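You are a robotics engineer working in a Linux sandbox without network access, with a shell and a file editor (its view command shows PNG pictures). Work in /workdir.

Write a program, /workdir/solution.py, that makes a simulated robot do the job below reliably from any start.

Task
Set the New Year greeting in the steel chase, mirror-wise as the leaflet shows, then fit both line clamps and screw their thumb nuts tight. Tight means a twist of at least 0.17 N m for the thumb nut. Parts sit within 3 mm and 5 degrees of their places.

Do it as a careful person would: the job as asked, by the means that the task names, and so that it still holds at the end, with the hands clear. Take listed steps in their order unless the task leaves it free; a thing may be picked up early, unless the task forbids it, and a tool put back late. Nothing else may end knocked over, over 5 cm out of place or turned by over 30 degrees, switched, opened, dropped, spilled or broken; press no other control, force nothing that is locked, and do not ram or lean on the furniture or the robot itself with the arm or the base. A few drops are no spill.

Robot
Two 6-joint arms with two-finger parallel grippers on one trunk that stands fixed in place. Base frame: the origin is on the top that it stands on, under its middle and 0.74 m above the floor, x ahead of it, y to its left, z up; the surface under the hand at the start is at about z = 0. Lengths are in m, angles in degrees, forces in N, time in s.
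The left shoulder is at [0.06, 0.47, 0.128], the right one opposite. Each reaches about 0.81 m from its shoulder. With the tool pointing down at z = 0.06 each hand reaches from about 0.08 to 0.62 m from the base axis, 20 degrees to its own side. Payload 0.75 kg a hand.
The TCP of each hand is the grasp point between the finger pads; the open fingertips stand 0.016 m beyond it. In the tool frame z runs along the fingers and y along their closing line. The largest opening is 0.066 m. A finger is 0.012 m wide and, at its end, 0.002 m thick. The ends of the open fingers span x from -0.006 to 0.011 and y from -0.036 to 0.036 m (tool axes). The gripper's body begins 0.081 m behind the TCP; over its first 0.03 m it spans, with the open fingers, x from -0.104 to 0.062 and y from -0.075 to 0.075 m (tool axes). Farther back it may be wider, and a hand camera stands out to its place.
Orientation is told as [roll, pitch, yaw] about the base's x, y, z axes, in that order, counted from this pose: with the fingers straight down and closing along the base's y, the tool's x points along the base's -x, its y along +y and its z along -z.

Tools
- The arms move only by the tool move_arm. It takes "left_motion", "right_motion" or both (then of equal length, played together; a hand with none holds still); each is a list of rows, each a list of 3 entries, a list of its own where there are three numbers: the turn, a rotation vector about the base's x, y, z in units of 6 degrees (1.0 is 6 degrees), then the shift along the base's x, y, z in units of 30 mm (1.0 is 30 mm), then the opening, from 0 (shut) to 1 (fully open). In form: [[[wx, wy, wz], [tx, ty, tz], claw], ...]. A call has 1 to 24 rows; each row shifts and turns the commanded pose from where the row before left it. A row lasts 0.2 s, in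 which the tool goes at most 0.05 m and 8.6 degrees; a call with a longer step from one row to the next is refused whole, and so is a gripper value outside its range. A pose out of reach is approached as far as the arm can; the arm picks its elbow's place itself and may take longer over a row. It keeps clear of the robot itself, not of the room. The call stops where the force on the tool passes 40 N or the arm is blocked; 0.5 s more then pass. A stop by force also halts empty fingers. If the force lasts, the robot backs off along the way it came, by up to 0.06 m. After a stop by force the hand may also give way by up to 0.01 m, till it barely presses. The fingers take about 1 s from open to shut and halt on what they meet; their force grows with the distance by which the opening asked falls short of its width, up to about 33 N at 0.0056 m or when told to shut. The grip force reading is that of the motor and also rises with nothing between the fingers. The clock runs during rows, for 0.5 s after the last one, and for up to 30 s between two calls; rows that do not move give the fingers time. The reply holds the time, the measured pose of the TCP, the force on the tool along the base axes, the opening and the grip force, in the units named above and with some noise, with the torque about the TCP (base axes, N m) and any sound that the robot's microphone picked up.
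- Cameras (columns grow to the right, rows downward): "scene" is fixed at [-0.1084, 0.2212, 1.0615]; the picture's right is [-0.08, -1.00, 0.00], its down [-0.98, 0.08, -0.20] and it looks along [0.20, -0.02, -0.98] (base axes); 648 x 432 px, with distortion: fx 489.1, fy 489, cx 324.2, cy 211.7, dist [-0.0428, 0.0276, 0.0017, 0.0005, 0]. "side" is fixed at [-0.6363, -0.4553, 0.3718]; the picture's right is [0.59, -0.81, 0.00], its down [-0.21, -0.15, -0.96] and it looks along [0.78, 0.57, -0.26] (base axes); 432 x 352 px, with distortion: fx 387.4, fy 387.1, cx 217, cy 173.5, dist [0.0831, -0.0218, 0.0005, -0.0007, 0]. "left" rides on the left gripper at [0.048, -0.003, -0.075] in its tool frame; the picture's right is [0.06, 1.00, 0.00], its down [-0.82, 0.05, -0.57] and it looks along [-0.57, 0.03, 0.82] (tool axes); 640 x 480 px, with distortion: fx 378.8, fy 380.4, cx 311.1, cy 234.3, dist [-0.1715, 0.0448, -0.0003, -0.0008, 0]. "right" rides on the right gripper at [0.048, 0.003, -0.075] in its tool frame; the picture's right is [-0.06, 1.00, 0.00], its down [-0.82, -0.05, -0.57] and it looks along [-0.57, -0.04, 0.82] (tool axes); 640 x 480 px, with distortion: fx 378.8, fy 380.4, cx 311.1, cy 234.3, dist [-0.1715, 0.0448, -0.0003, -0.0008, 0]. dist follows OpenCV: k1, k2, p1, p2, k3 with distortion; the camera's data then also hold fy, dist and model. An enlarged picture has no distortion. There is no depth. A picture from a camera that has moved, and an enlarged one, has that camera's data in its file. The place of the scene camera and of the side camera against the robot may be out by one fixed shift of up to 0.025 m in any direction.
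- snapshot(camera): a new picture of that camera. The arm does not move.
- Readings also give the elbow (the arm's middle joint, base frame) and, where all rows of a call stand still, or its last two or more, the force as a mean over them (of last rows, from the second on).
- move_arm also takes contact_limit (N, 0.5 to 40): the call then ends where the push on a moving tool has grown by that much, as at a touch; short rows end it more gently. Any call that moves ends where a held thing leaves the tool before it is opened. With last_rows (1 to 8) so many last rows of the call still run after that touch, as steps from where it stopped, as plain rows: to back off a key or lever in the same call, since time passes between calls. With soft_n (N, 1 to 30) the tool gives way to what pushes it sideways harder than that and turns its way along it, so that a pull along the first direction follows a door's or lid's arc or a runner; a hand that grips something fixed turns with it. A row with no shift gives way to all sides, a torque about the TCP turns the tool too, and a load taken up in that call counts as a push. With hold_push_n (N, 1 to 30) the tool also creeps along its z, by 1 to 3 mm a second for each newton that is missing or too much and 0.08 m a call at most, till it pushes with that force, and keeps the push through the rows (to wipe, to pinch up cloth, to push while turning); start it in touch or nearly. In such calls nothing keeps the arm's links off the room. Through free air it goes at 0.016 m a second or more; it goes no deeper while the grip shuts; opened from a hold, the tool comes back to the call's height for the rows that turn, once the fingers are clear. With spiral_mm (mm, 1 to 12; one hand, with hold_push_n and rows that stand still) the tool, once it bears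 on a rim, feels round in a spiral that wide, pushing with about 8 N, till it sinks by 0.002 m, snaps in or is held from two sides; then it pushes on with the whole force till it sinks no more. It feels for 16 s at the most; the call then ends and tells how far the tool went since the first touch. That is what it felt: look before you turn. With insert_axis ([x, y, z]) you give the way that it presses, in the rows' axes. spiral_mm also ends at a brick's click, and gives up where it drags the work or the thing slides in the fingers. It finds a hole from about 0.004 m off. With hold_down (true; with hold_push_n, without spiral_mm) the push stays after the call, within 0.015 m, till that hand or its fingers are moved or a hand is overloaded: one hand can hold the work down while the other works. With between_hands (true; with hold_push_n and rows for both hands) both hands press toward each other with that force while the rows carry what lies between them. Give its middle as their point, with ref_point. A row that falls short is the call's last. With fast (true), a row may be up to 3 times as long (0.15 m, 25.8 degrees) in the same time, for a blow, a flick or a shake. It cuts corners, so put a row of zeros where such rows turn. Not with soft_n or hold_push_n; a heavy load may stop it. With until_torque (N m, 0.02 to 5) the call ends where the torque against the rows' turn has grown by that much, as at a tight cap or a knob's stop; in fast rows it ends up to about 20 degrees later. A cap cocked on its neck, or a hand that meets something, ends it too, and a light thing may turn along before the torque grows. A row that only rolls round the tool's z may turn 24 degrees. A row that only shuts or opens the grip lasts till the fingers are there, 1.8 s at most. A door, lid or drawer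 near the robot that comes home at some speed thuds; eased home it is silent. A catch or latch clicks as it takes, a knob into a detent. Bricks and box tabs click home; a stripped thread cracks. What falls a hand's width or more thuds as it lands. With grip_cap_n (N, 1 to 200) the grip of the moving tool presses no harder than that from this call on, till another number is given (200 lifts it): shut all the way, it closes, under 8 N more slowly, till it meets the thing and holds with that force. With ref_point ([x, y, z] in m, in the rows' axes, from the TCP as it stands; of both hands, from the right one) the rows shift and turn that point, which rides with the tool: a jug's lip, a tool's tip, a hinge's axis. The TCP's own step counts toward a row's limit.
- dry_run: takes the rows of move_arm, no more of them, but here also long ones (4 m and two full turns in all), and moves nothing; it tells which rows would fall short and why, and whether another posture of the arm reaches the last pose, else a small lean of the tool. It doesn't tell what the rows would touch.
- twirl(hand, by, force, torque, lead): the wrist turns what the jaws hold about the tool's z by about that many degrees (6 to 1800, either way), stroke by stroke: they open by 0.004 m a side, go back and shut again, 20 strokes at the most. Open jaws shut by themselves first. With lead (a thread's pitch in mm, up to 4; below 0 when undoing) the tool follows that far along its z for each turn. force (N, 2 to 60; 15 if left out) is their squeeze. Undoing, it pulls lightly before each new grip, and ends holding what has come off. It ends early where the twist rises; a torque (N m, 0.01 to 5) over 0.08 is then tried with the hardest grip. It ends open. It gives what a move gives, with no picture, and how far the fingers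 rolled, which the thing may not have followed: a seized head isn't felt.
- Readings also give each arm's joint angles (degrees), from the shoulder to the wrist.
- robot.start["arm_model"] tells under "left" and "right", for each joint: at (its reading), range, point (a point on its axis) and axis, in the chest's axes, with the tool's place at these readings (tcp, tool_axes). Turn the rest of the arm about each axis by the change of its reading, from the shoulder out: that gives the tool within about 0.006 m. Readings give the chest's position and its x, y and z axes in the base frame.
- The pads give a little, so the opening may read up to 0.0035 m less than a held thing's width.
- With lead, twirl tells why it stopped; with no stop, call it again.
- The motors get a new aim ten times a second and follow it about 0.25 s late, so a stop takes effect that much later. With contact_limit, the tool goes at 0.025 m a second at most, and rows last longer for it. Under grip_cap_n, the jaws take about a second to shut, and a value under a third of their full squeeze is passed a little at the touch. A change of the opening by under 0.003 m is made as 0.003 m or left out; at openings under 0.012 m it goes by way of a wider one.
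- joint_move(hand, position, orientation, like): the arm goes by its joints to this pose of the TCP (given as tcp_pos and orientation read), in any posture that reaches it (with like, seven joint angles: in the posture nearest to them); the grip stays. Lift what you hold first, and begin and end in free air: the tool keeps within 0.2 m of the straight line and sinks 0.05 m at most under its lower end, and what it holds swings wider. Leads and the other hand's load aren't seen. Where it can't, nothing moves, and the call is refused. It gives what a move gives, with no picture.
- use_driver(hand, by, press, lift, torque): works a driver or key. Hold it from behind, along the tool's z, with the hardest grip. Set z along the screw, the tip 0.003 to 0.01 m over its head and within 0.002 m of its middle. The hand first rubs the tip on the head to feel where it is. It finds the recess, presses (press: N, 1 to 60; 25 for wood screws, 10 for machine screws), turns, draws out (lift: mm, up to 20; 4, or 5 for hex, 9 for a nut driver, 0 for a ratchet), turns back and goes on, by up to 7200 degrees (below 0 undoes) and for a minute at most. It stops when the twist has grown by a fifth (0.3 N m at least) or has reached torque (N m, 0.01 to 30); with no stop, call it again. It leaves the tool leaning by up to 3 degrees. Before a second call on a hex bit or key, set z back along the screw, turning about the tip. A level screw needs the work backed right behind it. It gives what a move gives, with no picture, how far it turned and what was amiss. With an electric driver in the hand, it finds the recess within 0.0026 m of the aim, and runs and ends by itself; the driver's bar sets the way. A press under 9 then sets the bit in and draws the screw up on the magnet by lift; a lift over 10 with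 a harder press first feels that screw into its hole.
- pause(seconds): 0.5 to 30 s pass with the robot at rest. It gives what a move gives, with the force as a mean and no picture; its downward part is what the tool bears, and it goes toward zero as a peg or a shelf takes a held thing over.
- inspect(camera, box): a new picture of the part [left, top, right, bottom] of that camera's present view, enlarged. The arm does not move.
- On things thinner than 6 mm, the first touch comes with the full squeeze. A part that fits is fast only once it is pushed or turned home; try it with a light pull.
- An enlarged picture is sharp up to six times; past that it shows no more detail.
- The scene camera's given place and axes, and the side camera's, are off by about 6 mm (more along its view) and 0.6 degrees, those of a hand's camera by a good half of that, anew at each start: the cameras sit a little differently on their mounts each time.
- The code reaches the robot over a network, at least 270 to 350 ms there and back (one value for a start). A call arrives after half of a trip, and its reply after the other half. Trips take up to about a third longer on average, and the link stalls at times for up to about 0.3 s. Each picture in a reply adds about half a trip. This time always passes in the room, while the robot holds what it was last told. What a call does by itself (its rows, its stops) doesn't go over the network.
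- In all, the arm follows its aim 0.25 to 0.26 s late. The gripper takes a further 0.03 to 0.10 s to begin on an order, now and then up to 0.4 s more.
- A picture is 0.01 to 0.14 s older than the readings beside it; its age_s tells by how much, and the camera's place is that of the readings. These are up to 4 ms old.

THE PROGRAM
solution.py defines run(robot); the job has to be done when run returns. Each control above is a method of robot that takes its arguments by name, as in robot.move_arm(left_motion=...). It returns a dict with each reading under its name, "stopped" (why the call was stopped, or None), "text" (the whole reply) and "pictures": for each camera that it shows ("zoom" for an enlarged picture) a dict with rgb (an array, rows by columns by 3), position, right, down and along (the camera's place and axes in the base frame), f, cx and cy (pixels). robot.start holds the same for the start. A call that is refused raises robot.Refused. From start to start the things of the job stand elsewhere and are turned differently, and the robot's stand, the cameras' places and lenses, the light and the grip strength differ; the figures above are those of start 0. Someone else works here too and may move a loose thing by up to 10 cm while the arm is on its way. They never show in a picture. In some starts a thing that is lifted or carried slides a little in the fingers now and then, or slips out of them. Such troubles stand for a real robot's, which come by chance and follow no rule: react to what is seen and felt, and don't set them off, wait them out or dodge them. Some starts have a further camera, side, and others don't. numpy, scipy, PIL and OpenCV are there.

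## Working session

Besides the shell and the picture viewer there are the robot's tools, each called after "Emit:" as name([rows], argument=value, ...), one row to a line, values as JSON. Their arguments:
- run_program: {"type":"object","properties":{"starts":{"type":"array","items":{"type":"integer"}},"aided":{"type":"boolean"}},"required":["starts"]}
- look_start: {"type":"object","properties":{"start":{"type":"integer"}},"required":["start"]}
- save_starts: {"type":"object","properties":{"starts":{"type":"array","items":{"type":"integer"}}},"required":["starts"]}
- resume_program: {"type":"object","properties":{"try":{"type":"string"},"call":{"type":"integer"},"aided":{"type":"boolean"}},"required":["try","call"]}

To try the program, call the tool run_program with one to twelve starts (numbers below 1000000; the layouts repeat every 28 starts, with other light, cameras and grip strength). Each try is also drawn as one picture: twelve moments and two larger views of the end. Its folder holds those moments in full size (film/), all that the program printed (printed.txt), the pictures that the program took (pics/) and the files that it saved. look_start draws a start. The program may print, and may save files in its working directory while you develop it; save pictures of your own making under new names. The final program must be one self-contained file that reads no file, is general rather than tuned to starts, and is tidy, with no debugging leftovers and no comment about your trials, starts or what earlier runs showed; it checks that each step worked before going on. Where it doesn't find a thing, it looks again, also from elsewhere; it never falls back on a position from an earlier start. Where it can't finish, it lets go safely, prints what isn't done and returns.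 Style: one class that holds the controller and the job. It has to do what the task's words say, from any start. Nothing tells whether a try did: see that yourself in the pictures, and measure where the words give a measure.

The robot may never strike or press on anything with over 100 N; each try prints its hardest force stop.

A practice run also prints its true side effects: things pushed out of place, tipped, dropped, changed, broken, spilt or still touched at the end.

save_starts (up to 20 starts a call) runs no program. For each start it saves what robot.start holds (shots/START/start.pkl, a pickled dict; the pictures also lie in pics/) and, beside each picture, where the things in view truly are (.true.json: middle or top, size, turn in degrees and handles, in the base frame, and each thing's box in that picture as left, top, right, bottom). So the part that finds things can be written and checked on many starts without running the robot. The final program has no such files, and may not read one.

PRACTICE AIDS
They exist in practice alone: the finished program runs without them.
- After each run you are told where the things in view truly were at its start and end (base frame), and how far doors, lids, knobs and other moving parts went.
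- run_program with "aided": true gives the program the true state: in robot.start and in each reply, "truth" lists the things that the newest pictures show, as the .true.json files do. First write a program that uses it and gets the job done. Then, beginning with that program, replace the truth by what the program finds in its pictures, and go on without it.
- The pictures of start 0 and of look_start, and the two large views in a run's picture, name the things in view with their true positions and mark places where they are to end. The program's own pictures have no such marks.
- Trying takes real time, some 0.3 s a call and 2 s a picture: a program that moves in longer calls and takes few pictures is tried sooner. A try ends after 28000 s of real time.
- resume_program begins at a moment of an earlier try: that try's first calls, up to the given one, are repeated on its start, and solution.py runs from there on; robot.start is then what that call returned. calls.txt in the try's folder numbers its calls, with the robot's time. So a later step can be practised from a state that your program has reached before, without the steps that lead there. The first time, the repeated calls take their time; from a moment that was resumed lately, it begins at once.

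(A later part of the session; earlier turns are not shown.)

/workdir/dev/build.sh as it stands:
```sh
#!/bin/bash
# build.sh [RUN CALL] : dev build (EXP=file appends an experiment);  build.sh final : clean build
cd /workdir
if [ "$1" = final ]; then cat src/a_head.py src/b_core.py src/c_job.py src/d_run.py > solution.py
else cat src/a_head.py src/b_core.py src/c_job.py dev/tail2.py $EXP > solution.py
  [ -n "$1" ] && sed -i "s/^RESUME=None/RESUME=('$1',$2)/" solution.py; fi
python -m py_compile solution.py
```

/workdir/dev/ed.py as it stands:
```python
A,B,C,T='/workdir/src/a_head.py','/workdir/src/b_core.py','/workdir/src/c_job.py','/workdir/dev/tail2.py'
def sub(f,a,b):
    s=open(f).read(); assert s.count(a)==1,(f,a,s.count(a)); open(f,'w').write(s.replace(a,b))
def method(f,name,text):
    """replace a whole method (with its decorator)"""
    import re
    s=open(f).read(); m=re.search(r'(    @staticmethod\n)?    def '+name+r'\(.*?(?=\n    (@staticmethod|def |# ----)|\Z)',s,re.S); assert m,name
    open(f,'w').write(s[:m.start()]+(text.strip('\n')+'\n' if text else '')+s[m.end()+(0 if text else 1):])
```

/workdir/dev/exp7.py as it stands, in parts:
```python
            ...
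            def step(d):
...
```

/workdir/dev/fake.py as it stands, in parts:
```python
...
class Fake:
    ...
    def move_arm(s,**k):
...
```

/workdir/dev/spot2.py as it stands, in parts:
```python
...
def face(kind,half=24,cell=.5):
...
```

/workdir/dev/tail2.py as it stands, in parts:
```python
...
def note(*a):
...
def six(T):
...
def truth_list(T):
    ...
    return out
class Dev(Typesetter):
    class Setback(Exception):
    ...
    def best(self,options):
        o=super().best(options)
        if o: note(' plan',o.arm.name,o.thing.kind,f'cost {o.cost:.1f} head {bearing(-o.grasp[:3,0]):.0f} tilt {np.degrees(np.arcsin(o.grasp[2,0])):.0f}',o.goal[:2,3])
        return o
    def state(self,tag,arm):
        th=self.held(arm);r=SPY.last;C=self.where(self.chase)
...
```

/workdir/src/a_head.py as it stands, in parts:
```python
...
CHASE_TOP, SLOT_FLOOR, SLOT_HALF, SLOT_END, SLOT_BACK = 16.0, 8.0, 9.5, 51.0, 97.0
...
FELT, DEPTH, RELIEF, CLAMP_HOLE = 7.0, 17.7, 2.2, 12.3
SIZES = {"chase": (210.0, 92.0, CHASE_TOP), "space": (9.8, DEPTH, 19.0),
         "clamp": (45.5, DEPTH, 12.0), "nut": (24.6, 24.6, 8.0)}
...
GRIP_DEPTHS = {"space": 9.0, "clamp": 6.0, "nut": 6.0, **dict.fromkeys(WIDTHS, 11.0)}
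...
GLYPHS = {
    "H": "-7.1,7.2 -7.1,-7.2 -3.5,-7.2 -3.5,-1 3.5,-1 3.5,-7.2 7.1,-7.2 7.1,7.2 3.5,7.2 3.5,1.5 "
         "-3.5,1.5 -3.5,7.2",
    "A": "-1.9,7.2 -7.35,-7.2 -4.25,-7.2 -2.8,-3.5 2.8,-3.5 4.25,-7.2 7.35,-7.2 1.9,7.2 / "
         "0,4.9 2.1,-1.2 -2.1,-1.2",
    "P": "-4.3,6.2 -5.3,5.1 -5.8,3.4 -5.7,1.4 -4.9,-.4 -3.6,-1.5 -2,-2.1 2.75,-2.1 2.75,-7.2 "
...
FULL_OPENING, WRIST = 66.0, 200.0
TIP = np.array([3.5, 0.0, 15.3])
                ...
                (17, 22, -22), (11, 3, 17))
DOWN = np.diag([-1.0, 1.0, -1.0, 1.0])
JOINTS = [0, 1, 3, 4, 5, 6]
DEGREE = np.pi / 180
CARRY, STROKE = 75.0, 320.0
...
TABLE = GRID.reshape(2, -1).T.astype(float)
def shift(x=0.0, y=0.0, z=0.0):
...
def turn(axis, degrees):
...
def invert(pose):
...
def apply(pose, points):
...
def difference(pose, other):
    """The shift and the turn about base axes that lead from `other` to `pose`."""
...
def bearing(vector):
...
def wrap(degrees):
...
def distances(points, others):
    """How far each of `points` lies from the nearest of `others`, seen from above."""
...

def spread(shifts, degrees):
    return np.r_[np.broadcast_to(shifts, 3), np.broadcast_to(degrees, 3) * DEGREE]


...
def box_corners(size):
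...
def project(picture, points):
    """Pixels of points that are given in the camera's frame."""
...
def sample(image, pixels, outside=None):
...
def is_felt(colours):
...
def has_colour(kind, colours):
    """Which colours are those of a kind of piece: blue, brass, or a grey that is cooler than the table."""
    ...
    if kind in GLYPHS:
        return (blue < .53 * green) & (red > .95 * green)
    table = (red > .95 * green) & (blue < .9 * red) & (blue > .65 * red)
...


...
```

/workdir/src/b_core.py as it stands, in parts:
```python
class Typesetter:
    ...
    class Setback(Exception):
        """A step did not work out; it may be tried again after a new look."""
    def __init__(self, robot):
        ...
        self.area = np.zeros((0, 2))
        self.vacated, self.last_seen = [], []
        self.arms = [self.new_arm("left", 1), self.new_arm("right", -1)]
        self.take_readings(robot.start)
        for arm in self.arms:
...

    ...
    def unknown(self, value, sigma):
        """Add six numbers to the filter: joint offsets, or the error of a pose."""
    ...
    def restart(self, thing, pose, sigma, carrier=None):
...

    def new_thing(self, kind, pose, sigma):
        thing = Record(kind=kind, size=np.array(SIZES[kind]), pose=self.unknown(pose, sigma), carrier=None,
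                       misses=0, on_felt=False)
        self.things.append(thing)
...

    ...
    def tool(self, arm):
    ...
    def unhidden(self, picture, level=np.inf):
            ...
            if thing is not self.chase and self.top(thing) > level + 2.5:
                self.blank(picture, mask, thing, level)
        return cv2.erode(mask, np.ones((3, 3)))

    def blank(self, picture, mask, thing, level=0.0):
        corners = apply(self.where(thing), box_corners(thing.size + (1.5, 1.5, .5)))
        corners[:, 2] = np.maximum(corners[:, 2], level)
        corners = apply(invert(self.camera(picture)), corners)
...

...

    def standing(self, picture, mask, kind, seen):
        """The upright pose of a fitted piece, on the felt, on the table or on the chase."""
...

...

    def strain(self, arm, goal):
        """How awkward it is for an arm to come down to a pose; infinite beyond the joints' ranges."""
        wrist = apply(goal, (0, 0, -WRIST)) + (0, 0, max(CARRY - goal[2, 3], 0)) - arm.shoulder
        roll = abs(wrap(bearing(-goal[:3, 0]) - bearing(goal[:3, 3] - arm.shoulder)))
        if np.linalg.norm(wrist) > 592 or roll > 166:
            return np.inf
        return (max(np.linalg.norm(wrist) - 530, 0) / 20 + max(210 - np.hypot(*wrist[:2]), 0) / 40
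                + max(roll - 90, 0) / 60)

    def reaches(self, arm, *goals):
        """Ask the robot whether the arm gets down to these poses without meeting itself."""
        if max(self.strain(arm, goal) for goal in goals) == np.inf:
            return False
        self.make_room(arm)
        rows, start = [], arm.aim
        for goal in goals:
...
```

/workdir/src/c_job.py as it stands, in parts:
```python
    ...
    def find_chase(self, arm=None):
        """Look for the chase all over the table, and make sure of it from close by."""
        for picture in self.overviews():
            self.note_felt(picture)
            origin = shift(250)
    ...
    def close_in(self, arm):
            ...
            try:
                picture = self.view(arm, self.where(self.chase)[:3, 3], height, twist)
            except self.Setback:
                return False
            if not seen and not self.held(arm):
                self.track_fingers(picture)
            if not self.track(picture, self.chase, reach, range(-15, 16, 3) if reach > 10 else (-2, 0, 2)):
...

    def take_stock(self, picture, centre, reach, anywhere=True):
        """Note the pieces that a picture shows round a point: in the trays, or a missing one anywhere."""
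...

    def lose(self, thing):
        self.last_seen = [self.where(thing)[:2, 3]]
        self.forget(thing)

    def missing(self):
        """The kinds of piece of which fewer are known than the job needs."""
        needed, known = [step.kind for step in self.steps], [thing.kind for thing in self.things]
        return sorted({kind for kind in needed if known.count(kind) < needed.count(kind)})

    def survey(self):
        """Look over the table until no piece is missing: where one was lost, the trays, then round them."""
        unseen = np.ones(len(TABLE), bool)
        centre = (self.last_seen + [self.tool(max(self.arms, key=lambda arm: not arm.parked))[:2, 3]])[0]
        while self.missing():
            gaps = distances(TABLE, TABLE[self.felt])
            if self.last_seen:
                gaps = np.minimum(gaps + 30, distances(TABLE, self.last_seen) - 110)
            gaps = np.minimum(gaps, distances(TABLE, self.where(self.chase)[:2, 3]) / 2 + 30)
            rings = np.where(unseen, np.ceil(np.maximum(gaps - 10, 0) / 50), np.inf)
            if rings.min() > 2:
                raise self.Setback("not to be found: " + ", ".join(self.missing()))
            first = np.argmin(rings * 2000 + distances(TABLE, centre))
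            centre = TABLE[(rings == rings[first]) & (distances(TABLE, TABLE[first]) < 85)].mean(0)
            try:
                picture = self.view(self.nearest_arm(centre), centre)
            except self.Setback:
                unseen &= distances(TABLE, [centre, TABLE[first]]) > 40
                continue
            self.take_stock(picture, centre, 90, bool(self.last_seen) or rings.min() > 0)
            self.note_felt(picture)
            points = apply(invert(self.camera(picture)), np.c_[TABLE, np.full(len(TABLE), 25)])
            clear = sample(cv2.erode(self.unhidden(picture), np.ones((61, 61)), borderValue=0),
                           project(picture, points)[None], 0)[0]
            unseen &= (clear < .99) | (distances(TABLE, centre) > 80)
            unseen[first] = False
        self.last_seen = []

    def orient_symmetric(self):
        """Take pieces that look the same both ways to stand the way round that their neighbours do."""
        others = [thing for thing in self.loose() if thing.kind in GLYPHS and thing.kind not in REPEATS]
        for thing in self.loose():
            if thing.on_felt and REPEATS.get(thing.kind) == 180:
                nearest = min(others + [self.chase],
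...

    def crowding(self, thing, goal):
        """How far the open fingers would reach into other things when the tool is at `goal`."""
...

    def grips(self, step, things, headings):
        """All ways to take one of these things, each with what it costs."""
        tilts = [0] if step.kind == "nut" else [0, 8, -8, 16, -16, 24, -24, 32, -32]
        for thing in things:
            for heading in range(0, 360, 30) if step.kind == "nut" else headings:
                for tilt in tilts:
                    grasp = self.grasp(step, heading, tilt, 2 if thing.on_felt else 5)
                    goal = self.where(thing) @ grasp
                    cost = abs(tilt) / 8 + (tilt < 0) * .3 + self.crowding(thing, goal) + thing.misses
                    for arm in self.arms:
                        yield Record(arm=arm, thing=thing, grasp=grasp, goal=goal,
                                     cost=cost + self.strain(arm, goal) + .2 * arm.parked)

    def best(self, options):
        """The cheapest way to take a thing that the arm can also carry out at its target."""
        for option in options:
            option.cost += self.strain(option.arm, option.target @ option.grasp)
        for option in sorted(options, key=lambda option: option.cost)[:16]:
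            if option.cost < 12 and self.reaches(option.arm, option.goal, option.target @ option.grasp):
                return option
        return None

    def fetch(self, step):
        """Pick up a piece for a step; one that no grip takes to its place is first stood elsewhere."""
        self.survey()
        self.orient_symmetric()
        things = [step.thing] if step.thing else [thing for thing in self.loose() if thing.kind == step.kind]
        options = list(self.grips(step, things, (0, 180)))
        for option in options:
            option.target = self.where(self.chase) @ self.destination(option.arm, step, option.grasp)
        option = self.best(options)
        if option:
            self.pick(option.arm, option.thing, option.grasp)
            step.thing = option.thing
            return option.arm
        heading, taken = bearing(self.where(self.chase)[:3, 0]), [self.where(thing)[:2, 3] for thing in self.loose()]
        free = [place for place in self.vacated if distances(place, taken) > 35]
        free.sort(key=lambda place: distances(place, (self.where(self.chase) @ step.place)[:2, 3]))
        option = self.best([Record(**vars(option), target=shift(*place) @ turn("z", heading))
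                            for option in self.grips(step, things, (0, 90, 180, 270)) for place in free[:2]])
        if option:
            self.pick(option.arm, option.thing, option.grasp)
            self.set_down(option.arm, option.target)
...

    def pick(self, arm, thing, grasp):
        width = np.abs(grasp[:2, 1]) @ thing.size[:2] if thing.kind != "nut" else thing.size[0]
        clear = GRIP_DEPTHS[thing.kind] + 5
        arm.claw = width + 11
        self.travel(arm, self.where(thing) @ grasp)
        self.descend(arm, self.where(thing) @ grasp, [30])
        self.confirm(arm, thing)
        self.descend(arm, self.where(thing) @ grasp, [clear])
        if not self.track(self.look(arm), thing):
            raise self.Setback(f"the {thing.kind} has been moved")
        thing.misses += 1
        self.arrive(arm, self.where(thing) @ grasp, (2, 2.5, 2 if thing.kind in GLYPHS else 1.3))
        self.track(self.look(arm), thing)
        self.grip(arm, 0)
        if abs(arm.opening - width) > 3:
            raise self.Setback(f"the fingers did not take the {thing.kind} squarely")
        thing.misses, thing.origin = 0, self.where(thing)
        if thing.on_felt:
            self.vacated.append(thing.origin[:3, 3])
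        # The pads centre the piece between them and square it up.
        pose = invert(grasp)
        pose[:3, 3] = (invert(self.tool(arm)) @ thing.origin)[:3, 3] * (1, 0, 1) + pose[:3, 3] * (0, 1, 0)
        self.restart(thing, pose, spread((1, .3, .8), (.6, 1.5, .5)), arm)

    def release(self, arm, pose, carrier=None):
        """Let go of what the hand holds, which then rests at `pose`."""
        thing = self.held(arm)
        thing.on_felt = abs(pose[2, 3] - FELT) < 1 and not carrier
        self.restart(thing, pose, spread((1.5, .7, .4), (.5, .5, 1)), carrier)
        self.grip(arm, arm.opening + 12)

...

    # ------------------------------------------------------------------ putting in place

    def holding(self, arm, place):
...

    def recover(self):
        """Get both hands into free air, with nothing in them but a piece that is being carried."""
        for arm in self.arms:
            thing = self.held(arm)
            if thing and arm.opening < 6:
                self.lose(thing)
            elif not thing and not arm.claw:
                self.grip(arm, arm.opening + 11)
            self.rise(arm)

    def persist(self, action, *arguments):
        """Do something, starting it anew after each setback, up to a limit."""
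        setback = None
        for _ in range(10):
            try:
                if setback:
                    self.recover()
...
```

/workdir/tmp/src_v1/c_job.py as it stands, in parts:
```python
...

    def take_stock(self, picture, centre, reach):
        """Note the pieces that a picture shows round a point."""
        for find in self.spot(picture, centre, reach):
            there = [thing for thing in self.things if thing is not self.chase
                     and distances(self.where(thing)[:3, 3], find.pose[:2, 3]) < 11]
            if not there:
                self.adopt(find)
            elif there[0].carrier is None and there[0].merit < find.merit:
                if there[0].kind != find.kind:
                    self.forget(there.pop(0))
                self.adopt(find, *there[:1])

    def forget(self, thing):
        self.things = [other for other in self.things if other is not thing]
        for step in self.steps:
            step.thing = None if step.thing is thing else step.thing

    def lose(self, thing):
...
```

View /workdir/tmp/m.png

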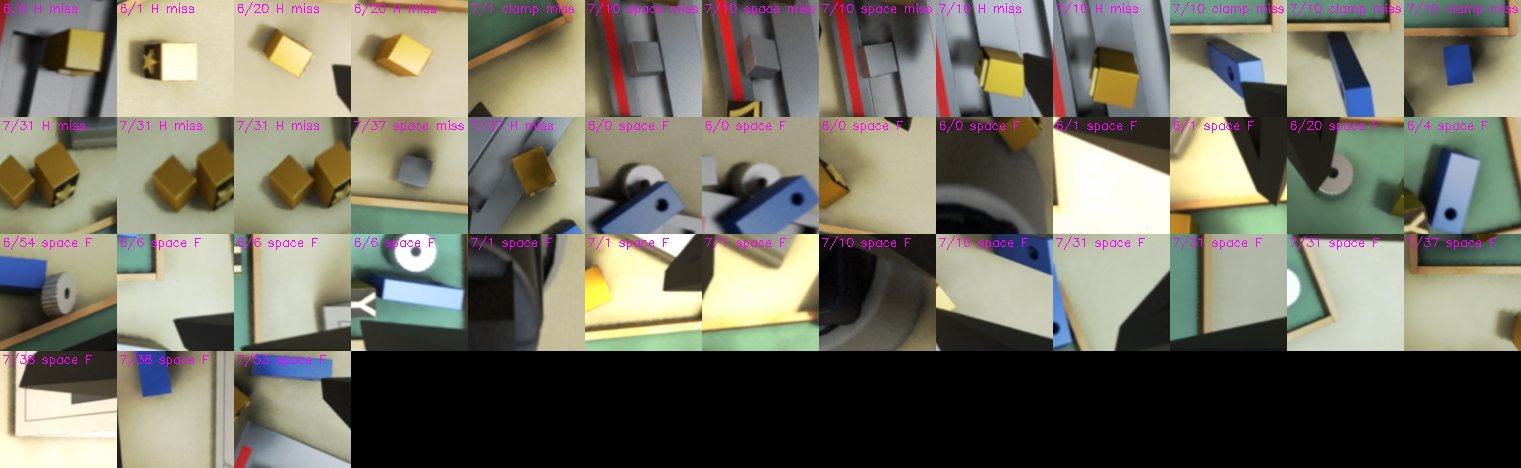

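```bash
cd /workdir && python - <<'E'
exec(open('dev/ed.py').read())
sub(A,'return (blue < .53 * green) & (red > .95 * green)','return (blue < .62 * green) & (red > .95 * green)')
sub(A,'''DOWN = np.diag(''','''FINGER_HULL = ((-3, 15.3, 4), (4, 15.3, 4), (11, 15.3, 4), (-7, 0, 6), (12, 0, 8), (-13, -15, 10), (15, -15, 16),
               (-22, -30, 16), (22, -30, 22), (-30, -45, 25), (30, -45, 25))  # x, z and thickness
BODY = np.array([(x, y, -81) for x in (-104, 62, -90, 48) for y in range(-75, 76, 10)]
                + [(65, y, -63) for y in range(-20, 21, 10)], float)
DOWN = np.diag(''')
sub(A,'''def spread(shifts''','''def hand_pose(heading, tilt, tip=TIP):
    """The tool's pose with its tip at the origin; a tilt leans it back, toward its camera."""
    return turn("z", heading) @ turn("y", -tilt) @ DOWN @ shift(*np.negative(tip))


def spread(shifts''')

sub(B,'''    def new_thing(self, kind, pose, sigma):
        thing = Record(kind=kind, size=np.array(SIZES[kind]), pose=self.unknown(pose, sigma), carrier=None,
                       misses=0, on_felt=False)''','''    def new_thing(self, kind, pose, sigma, size=None):
        thing = Record(kind=kind, size=np.array(size or SIZES[kind]), pose=self.unknown(pose, sigma), carrier=None,
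                       origin=pose, misses=0, merit=1.0, on_felt=False)''')
sub(B,'''        self.vacated, self.last_seen = [], []
''','''        self.vacated, self.last_seen = [], []
        self.fumbled = np.zeros(3)
''')
sub(B,'''    def blank(self, picture, mask, thing, level=0.0):
        corners = apply(self.where(thing), box_corners(thing.size + (1.5, 1.5, .5)))
''','''    def blank(self, picture, mask, pose, size, level=0.0):
        """Take out of a mask what a box covers with its part above `level`."""
        corners = apply(pose, box_corners(np.add(size, (1.5, 1.5, .5))))
''')
sub(B,'self.blank(picture, mask, thing, level)','self.blank(picture, mask, self.where(thing), thing.size, level)')
method(B,'standing','''
    def surfaces(self, picture, mask, pose, size):
        """The heights of what a box at about this pose may rest on: the felt, the chase or the table."""
        body = picture.clear.copy()
        self.blank(picture, body, pose, size)
        ring = (cv2.erode(body, np.ones((3, 3))) > cv2.erode(body, np.ones((19, 19)))) & (mask > 0)
        if is_felt(picture.image[ring]).sum() > .3 * ring.sum():
            return [FELT]
        if (np.abs((invert(self.where(self.chase)) @ pose)[:2, 3]) < self.chase.size[:2] / 2).all():
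            return [SLOT_FLOOR, CHASE_TOP]
        return [0.0]

    def standing(self, picture, mask, kind, seen):
        """The upright pose of a fitted piece on what it stands on."""
        camera, top = self.camera(picture), SIZES[kind][2]
        pose = camera @ seen
        level = min(self.surfaces(picture, mask, pose, SIZES[kind]), key=lambda level: abs(level - pose[2, 3]))
        ray = apply(pose, (0, 0, top)) - camera[:3, 3]
        foot = camera[:3, 3] + ray * (level + top - camera[2, 3]) / ray[2] - (0, 0, top)
        return shift(*foot) @ turn("z", bearing(pose[:3, 0]))
''')
method(B,'patches','''
    def patches(self, picture, kind, centre, reach, level=22.0):
        """Sharp patches in the colour of a kind of piece that no known thing accounts for, as rectangles."""
        mask, plane, cell = self.unhidden(picture, 0), shift(*centre[:2], level), .5
        if kind in ("space", "nut"):
            self.blank(picture, mask, self.where(self.chase), self.chase.size)
        image, clear = self.overhead(picture, mask, invert(self.camera(picture)) @ plane, int(reach / cell), cell)
        disc = cv2.getStructuringElement(cv2.MORPH_ELLIPSE, (13, 13))
        coloured = cv2.morphologyEx(np.uint8(has_colour(kind, image) & (clear > .99)), cv2.MORPH_OPEN, disc)
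        contrast, found = cv2.morphologyEx(image, cv2.MORPH_GRADIENT, np.ones((5, 5))).max(2), []
        for contour in cv2.findContours(coloured, cv2.RETR_EXTERNAL, cv2.CHAIN_APPROX_NONE)[0]:
            middle, sides, angle = cv2.minAreaRect(contour)
            sides, area = (np.array(sides) + 1) * cell, cv2.contourArea(contour) * cell ** 2
            if (area > max(100, .6 * sides.prod()) and sides.min() > 7 and sides.max() < 1.4 * np.linalg.norm(SIZES[kind])
                    and np.median(contrast[contour[:, 0, 1], contour[:, 0, 0]]) > 14):
                pose = plane @ shift(*(np.array(middle) * cell - reach)) @ turn("z", angle + 90 * sides.argmax())
                found.append(Record(kind=kind, pose=pose, sides=np.sort(sides)[::-1]))
        return found
''')
method(B,'strain','''
    def strain(self, arm, goal):
        """How awkward it is for an arm to come down to a pose; infinite beyond the joints' ranges."""
        wrist = apply(goal, (0, 0, -WRIST)) + (0, 0, max(CARRY - goal[2, 3], 0)) - arm.shoulder
        roll, pitch = abs(wrap(bearing(-goal[:3, 0]) - bearing(goal[:3, 3] - arm.shoulder))), 70
        if np.linalg.norm(wrist) > 592:
            return np.inf
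        if goal[2, 2] > -.95:
            pitch, roll = np.abs(np.degrees(self.joints_for(arm, goal)[4:]))
        if roll > 166:
            return np.inf
        overhang = max(self.outside(corner) for corner in apply(goal, BODY[[0, 15, 16, 31]]))
        return (max(np.linalg.norm(wrist) - 530, 0) / 20 + max(210 - np.hypot(*wrist[:2]), 0) / 40
                + max(roll - 90, 0) / 60 + max(35 - pitch, 0) / 6 + max(overhang - 125, 0) / 15)
''')
s=open(B).read()
s+='''
    def best(self, options):
        """The cheapest of some options whose arm can take up all of its poses, or None."""
        options = list(options)
        for option in options:
            option.cost += sum(self.strain(option.arm, pose) for pose in option.poses) + .2 * option.arm.parked
        for option in sorted(options, key=lambda option: option.cost)[:24]:
            if option.cost < 14 and self.reaches(option.arm, *option.poses):
                return option
        return None
'''
open(B,'w').write(s)
method(C,'best','')
method(C,'view','''
    def look_from(self, arm, goal):
        arm.claw = arm.claw if self.held(arm) else FULL_OPENING
        self.travel(arm, goal)
        self.move(arm, goal, rest=1)
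        return self.look(arm)

    def view(self, arm, point, height=105.0, twist=0.0):
        """A picture with a point of the table well before the hand's camera, or None."""
        heading = bearing(point[:2] - arm.shoulder[:2]) + twist
        for swing in (0, 60, -60, 120, -120):
            for back in (45, 10, 110):
                goal = shift(*point[:2], height) @ turn("z", heading + swing) @ shift(-back) @ DOWN
                if self.outside(goal[:3, 3]) < 25 and self.reaches(arm, goal):
                    return self.look_from(arm, goal)
        return None

    def best_view(self, goals):
        """A picture from one of some poses, each given with its cost, by whichever arm gets there best."""
        option = self.best(Record(arm=arm, poses=[goal], cost=cost) for goal, cost in goals for arm in self.arms)
        return option and self.look_from(option.arm, *option.poses)
''')
sub(C,'''        for picture in self.overviews():
''','''        for picture in filter(None, self.overviews()):
''')
sub(C,'''            try:
                picture = self.view(arm, self.where(self.chase)[:3, 3], height, twist)
            except self.Setback:
                return False
''','''            picture = self.view(arm, self.where(self.chase)[:3, 3], height, twist)
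            if not picture:
                return False
''')
method(C,'take_stock','''
    def take_stock(self, picture, centre, reach):
        """Note the pieces that stand in the trays round a point; gives what looks like a missing one elsewhere."""
        strays = []
        for find in self.spot(picture, centre, reach):
            there = [thing for thing in self.things if thing is not self.chase
                     and distances(self.where(thing)[:3, 3], find.pose[:2, 3]) < 11]
            if not there and find.on_felt:
                self.adopt(find)
            elif not there and find.kind in self.missing() and find.merit > (.35 if find.kind == "space" else .5):
                strays.append(Record(kind=find.kind, pose=find.pose, sides=SIZES[find.kind][:2]))
            elif there and there[0].carrier is None and there[0].merit < find.merit:
                if there[0].kind != find.kind:
                    self.forget(there.pop(0))
                self.adopt(find, *there[:1])
        return strays
''')
method(C,'lose','''
    def lose(self, thing):
        """Give a thing up; it is to be looked for where it was, and along the way that it was carried."""
        now = self.where(thing)[:3, 3]
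        if thing.on_felt and thing.carrier is None:
            self.vacated.append(now)
        self.last_seen = list(np.linspace(now, thing.origin[:3, 3] if thing.carrier in self.arms else now, 6)[:, :2])
        self.forget(thing)
''')
method(C,'survey','''
    def survey(self):
        """Look over the table until no piece is missing: where one was lost, the trays, then round them."""
        unseen, lost = np.ones(len(TABLE), bool), self.last_seen
        centre = lost[2] if lost else self.tool(max(self.arms, key=lambda arm: not arm.parked))[:2, 3]
        while self.missing():
            gaps = distances(TABLE, TABLE[self.felt])
            if lost:
                gaps = np.minimum(gaps + 30, distances(TABLE, lost) - 70)
            gaps = np.minimum(gaps, distances(TABLE, self.where(self.chase)[:2, 3]) / 2 + 30)
            rings = np.where(unseen, np.ceil(np.maximum(gaps - 10, 0) / 50), np.inf)
            if rings.min() > 3:
                raise self.Setback("not to be found: " + ", ".join(self.missing()))
            first = np.argmin(rings * 2000 + distances(TABLE, centre))
            centre = TABLE[(rings == rings[first]) & (distances(TABLE, TABLE[first]) < 85)].mean(0)
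            unseen[first] = False
            picture = self.view(self.nearest_arm(centre), centre, twist=self.twist)
            if not picture:
                unseen &= distances(TABLE, [centre, TABLE[first]]) > 40
                continue
            strays = self.take_stock(picture, centre, 90)
            self.note_felt(picture)
            points = apply(invert(self.camera(picture)), np.c_[TABLE, np.full(len(TABLE), 25)])
            clear = sample(cv2.erode(self.unhidden(picture), np.ones((61, 61)), borderValue=0),
                           project(picture, points)[None], 0)[0]
            unseen &= (clear < .99) | (distances(TABLE, centre) > 80)
            if lost or rings.min() > 0:
                strays += [patch for kind in self.missing() for patch in self.patches(picture, kind, centre, 105)]
                for stray in strays:
                    if stray.kind in self.missing():
                        self.rescue(stray.kind, stray.pose[:3, 3])
        self.last_seen = []
''')
sub(C,'''            picture = self.view(self.nearest_arm(centre), centre, twist=self.twist)''','''            picture = self.view(self.nearest_arm(centre), centre, twist=twist)''')
sub(C,'''    def survey(self):
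        """Look over the table until no piece is missing: where one was lost, the trays, then round them."""
''','''    def survey(self):
        """Make sure that no piece is missing; a second search looks from another side."""
        if not (self.sweep(0) or self.sweep(70)):
            raise self.Setback("not to be found: " + ", ".join(self.missing()))
        self.last_seen = []

    def sweep(self, twist):
        """Look over the table until no piece is missing: where one was lost, the trays, then round them."""
''')
sub(C,'''                raise self.Setback("not to be found: " + ", ".join(self.missing()))
            first''','''                return False
            first''')
sub(C,'''stray.pose[:3, 3])
        self.last_seen = []
''','''stray.pose[:3, 3])
        return True
''')
method(C,'grasp','''
    @staticmethod
    def grasp(step, heading, tilt, room):
        """The tool's pose in the frame of a piece, with the fingertips `room` away from its neighbour in the line."""
        width, _, top = SIZES[step.kind]
        along = 6.0 if step.kind == "clamp" else -step.line.way * max(6 + room - width / 2, 0)
        corner = 5 * np.sin(abs(tilt) * DEGREE) * (step.kind == "clamp")
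        return (shift(along, 0, top - GRIP_DEPTHS[step.kind] + corner)
                @ hand_pose(heading, tilt, (0, 0, TIP[2]) if step.kind == "nut" else TIP))

    @staticmethod
    def span(thing, grasp):
        """A thing's width between the fingers."""
        return thing.size[0] if thing.kind == "nut" else np.abs(grasp[:2, 1]) @ thing.size[:2]
''')
method(C,'crowding','''
    def crowding(self, thing, grasp, pose):
        """How far the open hand would reach into other things when it grasps a thing that is at `pose`."""
        half = self.span(thing, grasp) / 2 + 5
        fingers = [(x, side * (half + y), z) for x, z, thick in FINGER_HULL for y in (0, thick) for side in (-1, 1)]
        points = apply(pose @ grasp, np.r_[fingers, BODY])
        points, worst = points[points[:, 2] < 36], 0.0
        for other in self.things:
            if other is not thing:
                inside = other.size * (.5, .5, 0) + 2 - np.abs(apply(invert(self.where(other)), points))
                inside[:, 2] = 2 * (self.top(other) + 1.5 - points[:, 2])
                worst = inside.min(1).max(initial=worst)
        return worst
''')
method(C,'grips','''
    def grips(self, step, things, headings):
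        """All ways to take one of these things, each with what it costs."""
        tilts = [0] if step.kind == "nut" else [0, 8, -8, 16, -16, 24, -24, 32, -32]
        for thing, heading, tilt in product(things, range(0, 360, 30) if step.kind == "nut" else headings, tilts):
            grasp = self.grasp(step, heading, tilt, 2 if thing.on_felt else 5)
            cost = abs(tilt) / 8 + (tilt < 0) * .3 + self.crowding(thing, grasp, self.where(thing)) + thing.misses
            for arm in self.arms:
                yield Record(arm=arm, thing=thing, grasp=grasp, cost=cost)

    def transfer(self, grip, target, cost=0.0):
        """The option of taking a thing by a grip and bringing it to `target`."""
        return Record(arm=grip.arm, thing=grip.thing, grasp=grip.grasp, target=target, cost=grip.cost + cost,
                      poses=[self.where(grip.thing) @ grip.grasp, target @ grip.grasp])

    def free_places(self, near):
        """The nearest places in the trays that have been emptied, well apart."""
        taken, free = [self.where(thing)[:2, 3] for thing in self.loose() if thing.kind != "lump"], []
        for place in sorted(self.vacated, key=lambda place: distances(place, near[:2])):
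            if distances(place, taken) > 32:
                taken.append(place[:2])
                free.append(shift(*place[:2], FELT))
        return free[:4]
''')
sub(A,'import re\n','import re\nfrom itertools import product\n')
method(C,'fetch','''
    def fetch(self, step):
        """Pick up a piece for a step; one that no grip takes to its place is first stood elsewhere."""
        self.survey()
        self.orient_symmetric()
        things = [step.thing] if step.thing else [thing for thing in self.loose() if thing.kind == step.kind]
        chase = self.where(self.chase)
        option = self.best(self.transfer(grip, chase @ self.destination(grip.arm, step, grip.grasp))
                           for grip in self.grips(step, things, (0, 180)))
        if option:
            self.pick(option.arm, option.thing, option.grasp)
            step.thing = option.thing
            return option.arm
        places = self.free_places((chase @ step.place)[:3, 3])[:2]
        option = self.best(self.transfer(grip, place @ turn("z", bearing(chase[:3, 0])))
                           for grip in self.grips(step, things, (0, 90, 180, 270)) for place in places)
        if option:
            self.carry(option)
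        raise self.Setback(f"no grip takes the {step.kind} straight to its place")
''')
method(C,'pick','''
    def pick(self, arm, thing, grasp):
        arm.claw = self.span(thing, grasp) + 11
        self.travel(arm, self.where(thing) @ grasp)
        self.descend(arm, self.where(thing) @ grasp, [30])
        if thing.kind == "lump":
            self.descend(arm, self.where(thing) @ grasp, [22])
            self.fumbled = (self.where(thing) @ grasp)[:3, 1]
            self.arrive(arm, self.where(thing) @ grasp, (2.5, 2.5, 2 if thing.settled else 9))
        else:
            self.confirm(arm, thing)
            self.descend(arm, self.where(thing) @ grasp, [GRIP_DEPTHS[thing.kind] + 5])
            thing.misses += 1
            if not self.track(self.look(arm), thing):
                raise self.Setback(f"the {thing.kind} has been moved")
            self.arrive(arm, self.where(thing) @ grasp, (2, 2.5, 2 if thing.kind in GLYPHS else 1.3))
            self.track(self.look(arm), thing)
        self.grip(arm, 0)
        if arm.opening < 6 or abs(arm.opening - self.span(thing, grasp)) > (12 if thing.kind == "lump" else 3):
            raise self.Setback(f"the fingers did not take the {thing.kind} squarely")
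        thing.misses, thing.origin, self.fumbled = 0, self.where(thing), np.zeros(3)
        if thing.on_felt:
            self.vacated.append(thing.origin[:3, 3])
        # The pads centre the piece between them and square it up.
        pose = invert(grasp)
        pose[:3, 3] = (invert(self.tool(arm)) @ thing.origin)[:3, 3] * (1, 0, 1) + pose[:3, 3] * (0, 1, 0)
        self.restart(thing, pose, spread((1, .3, .8), (.6, 1.5, .5)), arm)
''')
sub(C,'''    # ------------------------------------------------------------------ putting in place
''','''    def carry(self, option):
        self.pick(option.arm, option.thing, option.grasp)
        self.set_down(option.arm, option.target)

    # ------------------------------------------------------------------ pieces that have fallen

    def size_up(self, kind, place):
        """Look straight down on a stray piece, which shows its outline however it lies; gives it as a lump."""
        for _ in range(3):
            picture = self.best_view((shift(*place[:2], 65) @ turn("z", heading) @ shift(19) @ hand_pose(0, -20, (0, 0, 0)), 0)
                                     for heading in range(0, 360, 30))
            strays = picture and self.take_stock(picture, place, 30) + self.patches(picture, kind, place, 50)
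            if not strays:
                return None
            stray = min(strays[::-1], key=lambda stray: distances(stray.pose[:3, 3], place[:2]) // 10)
            place, before = stray.pose[:3, 3], place
            if distances(place, before[:2]) < 9:
                break
        pose = shift(*place[:2]) @ turn("z", bearing(stray.pose[:3, 0]))
        floor = max(self.surfaces(picture, self.unhidden(picture), shift(z=8) @ pose, (*stray.sides, 14)))
        lump = self.new_thing("lump", shift(z=floor) @ pose, spread(2, 3), (*stray.sides, 18.0))
        lump.piece, lump.picture, lump.settled = kind, picture, False
        return lump

    def lump_grips(self, lump, side, heading, tilt):
        """Take a lump low down, where the picture shows clear ground for the fingers."""
        low = 2.5 if self.where(lump)[2, 3] > FELT + 1 else 4.0
        grasp = turn("z", side) @ shift(z=low + 5 * np.sin(abs(tilt) * DEGREE)) @ hand_pose(heading, tilt)
        goal, half, picture = self.where(lump) @ grasp, self.span(lump, grasp) / 2, lump.picture
        tips = [[(x, way * (half + y), TIP[2] - 5) for x in range(-3, 12, 2) for y in (4, 6, 8, 10)] for way in (-1, 1)]
        ground = sample(picture.image, project(picture, apply(invert(picture.seen_from) @ goal, tips))) + 12
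        cost = (min(np.log(ground).std(1).max() * 12, 3) + 3 * self.crowding(lump, grasp, self.where(lump))
                + 3 * abs(self.fumbled @ goal[:3, 1]))
        return [Record(arm=arm, thing=lump, grasp=grasp, cost=cost) for arm in self.arms if half < 27]

    def removals(self, lump):
        """Ways to take a lump to an emptied place, lying across the arm's reach so that it is easy to turn."""
        places = self.free_places(self.where(lump)[:3, 3])
        for side, tilt in product((0, 90, 180, 270), (0, 15, -15, 30, -30)):
            for grip, place in product(self.lump_grips(lump, side, 0, tilt), places):
                across = bearing(place[:3, 3] - grip.arm.shoulder) + 90 * (lump.piece not in ("clamp", "nut"))
                cost = abs(tilt) / 10 + self.span(lump, grip.grasp) / 20
                cost += 2 * lump.settled * (distances(place[:3, 3], self.where(lump)[:2, 3]) < 20)
                for target in (place @ turn("z", across + swing) for swing in (0, 180)):
                    yield self.transfer(grip, target, cost + 3 * self.crowding(lump, grip.grasp, target))

    def blackness(self, lump, side):
        """How much black a type that lies in a tray shows on one side, as it does round its face."""
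        pose = self.where(lump) @ turn("z", side)
        picture = self.best_view((pose @ turn("z", 180 + swing) @ shift(-back, 0, 65) @ DOWN, abs(swing) / 20 + cost)
                                 for swing in (0, 25, -25) for back, cost in ((70, 0), (35, 1)))
        if not picture:
            return .1
        length, width = np.roll(lump.size[:2], side // 90)
        end = np.dstack(np.meshgrid(length / 2, np.linspace(-.35, .35, 15) * width, np.linspace(0, 18, 19)))
        colours = sample(picture.image, project(picture, apply(invert(self.camera(picture)) @ pose, end.reshape(1, -1, 3))))[0]
        dark = colours.max(1) < .5 * np.percentile(colours[:, 0], 95) + 25
        return np.mean(dark & ~is_felt(colours) & ~has_colour(lump.piece, colours))

    def tops(self, lump):
        """The sides of a lump that may come up, as angles from its length."""
        if lump.piece not in GLYPHS:
            return (0, 180) if lump.piece == "space" else (90, 270)
        shares = {}
        for side in (0, 180, 90, 270):
            if max(shares.values(), default=0) < .22:
                shares[side] = self.blackness(lump, side)
        return [side for side, share in shares.items() if share > max(shares.values()) - .05]

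    def turnings(self, lump):
        """Ways to tip a lump over its lower edge, with the hand leaning one way first and then the other."""
        for side in self.tops(lump):
            edge = shift(np.roll(lump.size[:2], side // 90)[0] / 2) @ turn("z", -side)
            for heading, tilt, by in ((0, -35, 79), (0, -30, 72), (180, 43, 79), (180, 40, 72)):
                for grip, swing in product(self.lump_grips(lump, side, heading, tilt), range(0, 360, 30)):
                    target = self.where(lump) @ turn("z", swing) @ shift(7) @ turn("y", -by) @ edge
                    yield self.transfer(grip, target, (79 - by) / 4 + 3 * self.crowding(lump, grip.grasp, target))

    def rescue(self, kind, place):
        """Take a stray piece to an emptied place in a tray, and turn it there until it stands upright."""
        for moves in range(8):
            lump = self.size_up(kind, place)
            if not lump:
                return
            lump.settled = moves > 0
            option = lump.settled and self.best(self.turnings(lump)) or self.best(self.removals(lump))
            if option:
                self.carry(option)
            self.lose(lump)
            if not option:
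                return
            place = option.target[:3, 3]

    # ------------------------------------------------------------------ putting in place
''')
sub(C,'''        lump.piece, lump.picture, lump.settled = kind, picture, False
''','''        lump.piece, lump.settled = kind, False
        lump.picture = Record(**{**vars(picture), "place": self.camera(picture)})
''')
sub(C,'invert(picture.seen_from)','invert(picture.place)')
sub(C,'''        self.restart(thing, pose, spread((1.5, .7, .4), (.5, .5, 1)), carrier)
''','''        self.restart(thing, pose, spread((1.5, .7, .4), (.5, .5, 1)), carrier)
''')
sub(C,'thing.on_felt = abs(pose[2, 3] - FELT) < 1 and not carrier','thing.on_felt = abs(pose[2, 3] - FELT) < 1 and not carrier and thing.kind != "lump"')
method(C,'recover','''
    def recover(self):
        """Get both hands into free air, with nothing in them but a piece that is on its way to the chase."""
        for arm in self.arms:
            thing = self.held(arm)
            if thing and arm.opening < 6:
                self.lose(thing)
            elif thing and all(step.thing is not thing for step in self.steps):
                self.set_down(arm, thing.origin)
            elif not thing and not arm.claw:
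                self.grip(arm, arm.opening + 11)
            self.rise(arm)
        for thing in self.loose():
            if thing.kind == "lump":
                self.lose(thing)
''')
sub(C,'thing.carrier in self.arms else now','thing is self.held(self.arms[0]) or thing is self.held(self.arms[1]) else now') 
sub(C,'''        self.last_seen = list(np.linspace(now, thing.origin[:3, 3] if thing is self.held(self.arms[0]) or thing is self.held(self.arms[1]) else now, 6)[:, :2])
''','''        carried = any(thing.carrier is arm for arm in self.arms)
        self.last_seen = list(np.linspace(now, thing.origin[:3, 3] if carried else now, 6)[:, :2])
''')
sub(T,'''f'cost {o.cost:.1f} head {bearing(-o.grasp[:3,0]):.0f} tilt {np.degrees(np.arcsin(o.grasp[2,0])):.0f}',o.goal[:2,3])''','''f'cost {o.cost:.1f} head {bearing(-o.grasp[:3,0]):.0f} tilt {np.degrees(np.arcsin(o.grasp[2,0])):.0f}',o.poses[0][:2,3],*(('->',o.target[:3,3],'J',*[np.degrees(self.joints_for(o.arm,p))[3:].round() for p in o.poses]) if o.thing.kind=='lump' else ()))''')
sub(T,"if o: note(' plan'","if not o: note(' NO PLAN')\n        elif hasattr(o,'thing'): note(' plan'")
sub(T,'''    def state(self''','''    def size_up(self,kind,place):
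        l=super().size_up(kind,place);note(' LUMP',kind,place[:2],*((six(self.where(l))[[0,1,2,5]],l.size[:2]) if l else ('none',)),near_truth(place));return l
    def blackness(self,l,side):
        b=super().blackness(l,side);note('  black',side,round(b,2));return b
    def state(self''')
sub(T,'class Dev(','''def near_truth(p):
    T=[(distances(q[:3,3],p[:2]),k,q[:3,3],t) for k,q,t in truth_list(SPY.truth) if k!='chase']
    return 'true {1} {2} tilt {3}'.format(*min(T,key=lambda x:x[0])) if T else ''
class Dev(''')
E
sed -i 's/v\[.p.\]\[2\]+7 if v\[.plumb.\] else 15)/22)/; s/q.length:.1f}x{P\[0\].width/q.sides[0]:.1f}x{P[0].sides[1]/' dev/blob2.py; python dev/blob2.py
```

```text
missed [('6/0', 'H', 75, 9, 14), ('6/0', 'space', 105, 5, 13), ('6/1', 'A', 75, 9, 16), ('6/1', 'star', 75, 9, 18), ('6/20', 'A', 105, 9, 13), ('6/20', 'A', 75, 9, 13), ('6/54', 'H', 105, 20, 13), ('6/54', 'Y', 105, 8, 14), ('6/54', 'Y', 75, 8, 18), ('6/54', 'Y', 75, 8, 18), ('7/1', 'clamp', 'P', 14, 99), ('7/10', 'space', 105, 17, 86), ('7/10', 'space', 75, 17, 99), ('7/10', 'space', 'P', 17, 99), ('7/10', 'clamp', 105, 23, 99), ('7/10', 'clamp', 'P', 23, 4), ('7/31', 'star', 75, 11, 99), ('7/31', '0', 105, 7, 99), ('7/31', '0', 75, 7, 99), ('7/37', 'space', 'P', 5, 4), ('7/37', '2', 105, 7, 18), ('7/37', '2', 75, 7, 17), ('7/37', '7', 'P', 23, 5)] of 176
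false {'H': 6, 'space': 31, 'clamp': 5} in 296
```

```bash
cd /workdir && grep -c "" src/*.py && grep -n "def " src/c_job.py | awk '{print $3}' | cut -d'(' -f1 | tr '\n' ' '; cat > dev/exp15.py <<'E'
# forced drops inside the job: the first carry of chosen steps ends in a drop
LIMIT=25
_approach=Dev.approach
DROPPED=set()
def approach(self,arm,place,clear):
    rng=np.random.default_rng(int(abs(self.robot.start['left_tcp_pos'][0])*1e4)+self.done*7+int(abs(self.robot.start['pictures']['scene']['f'])*10))
    if self.done in CHOSEN and self.done not in DROPPED:
        DROPPED.add(self.done);self.make_room(arm);self.rise(arm)
        goal=self.holding(arm,place);goal=shift(z=CARRY-goal[2,3])@goal
        P=self.path(arm,arm.aim,self.command_for(arm,goal),28)
        rows=[self.row(arm,difference(b,a)) for a,b in zip(P,P[1:])][:24]
        k=int(rng.uniform(.25,.95)*len(rows))
        for r in rows[k:]: r[2]=.5
        self.take_readings(self.robot.move_arm(**{arm.name+'_motion':rows}))
        arm.goal=self.tool(arm);arm.aim=P[len(rows)];note('DROP',self.held(arm).kind,k,len(rows))
        self.grip(arm,0)
    _approach(self,arm,place,clear)
Dev.approach=approach
CHOSEN={0,2,5,7,13}
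E
cat >> dev/exp15.py <<'E'
_carry_out=Dev.carry_out
def carry_out(self,step):
    if self.done>=STOP_AT: raise RuntimeError('enough')
    _carry_out(self,step)
Dev.carry_out=carry_out
STOP_AT=4;CHOSEN={0,1,2,3}
E
EXP=dev/exp15.py dev/build.sh
```

```text
src/a_head.py:308
src/b_core.py:563
src/c_job.py:683
src/d_run.py:2
outside look_from view best_view nearest_arm note_felt overviews find_chase close_in sight_chase adopt take_stock forget lose missing survey sweep orient_symmetric grasp span crowding destination grips transfer free_places fetch confirm arrive pick release set_down carry size_up lump_grips removals blackness tops turnings rescue holding sight_held thread approach line_end set_type fit_clamp leaning start_nut check roll take_nut goal wring screw_nut carry_out recover persist prepare withdraw run 
```

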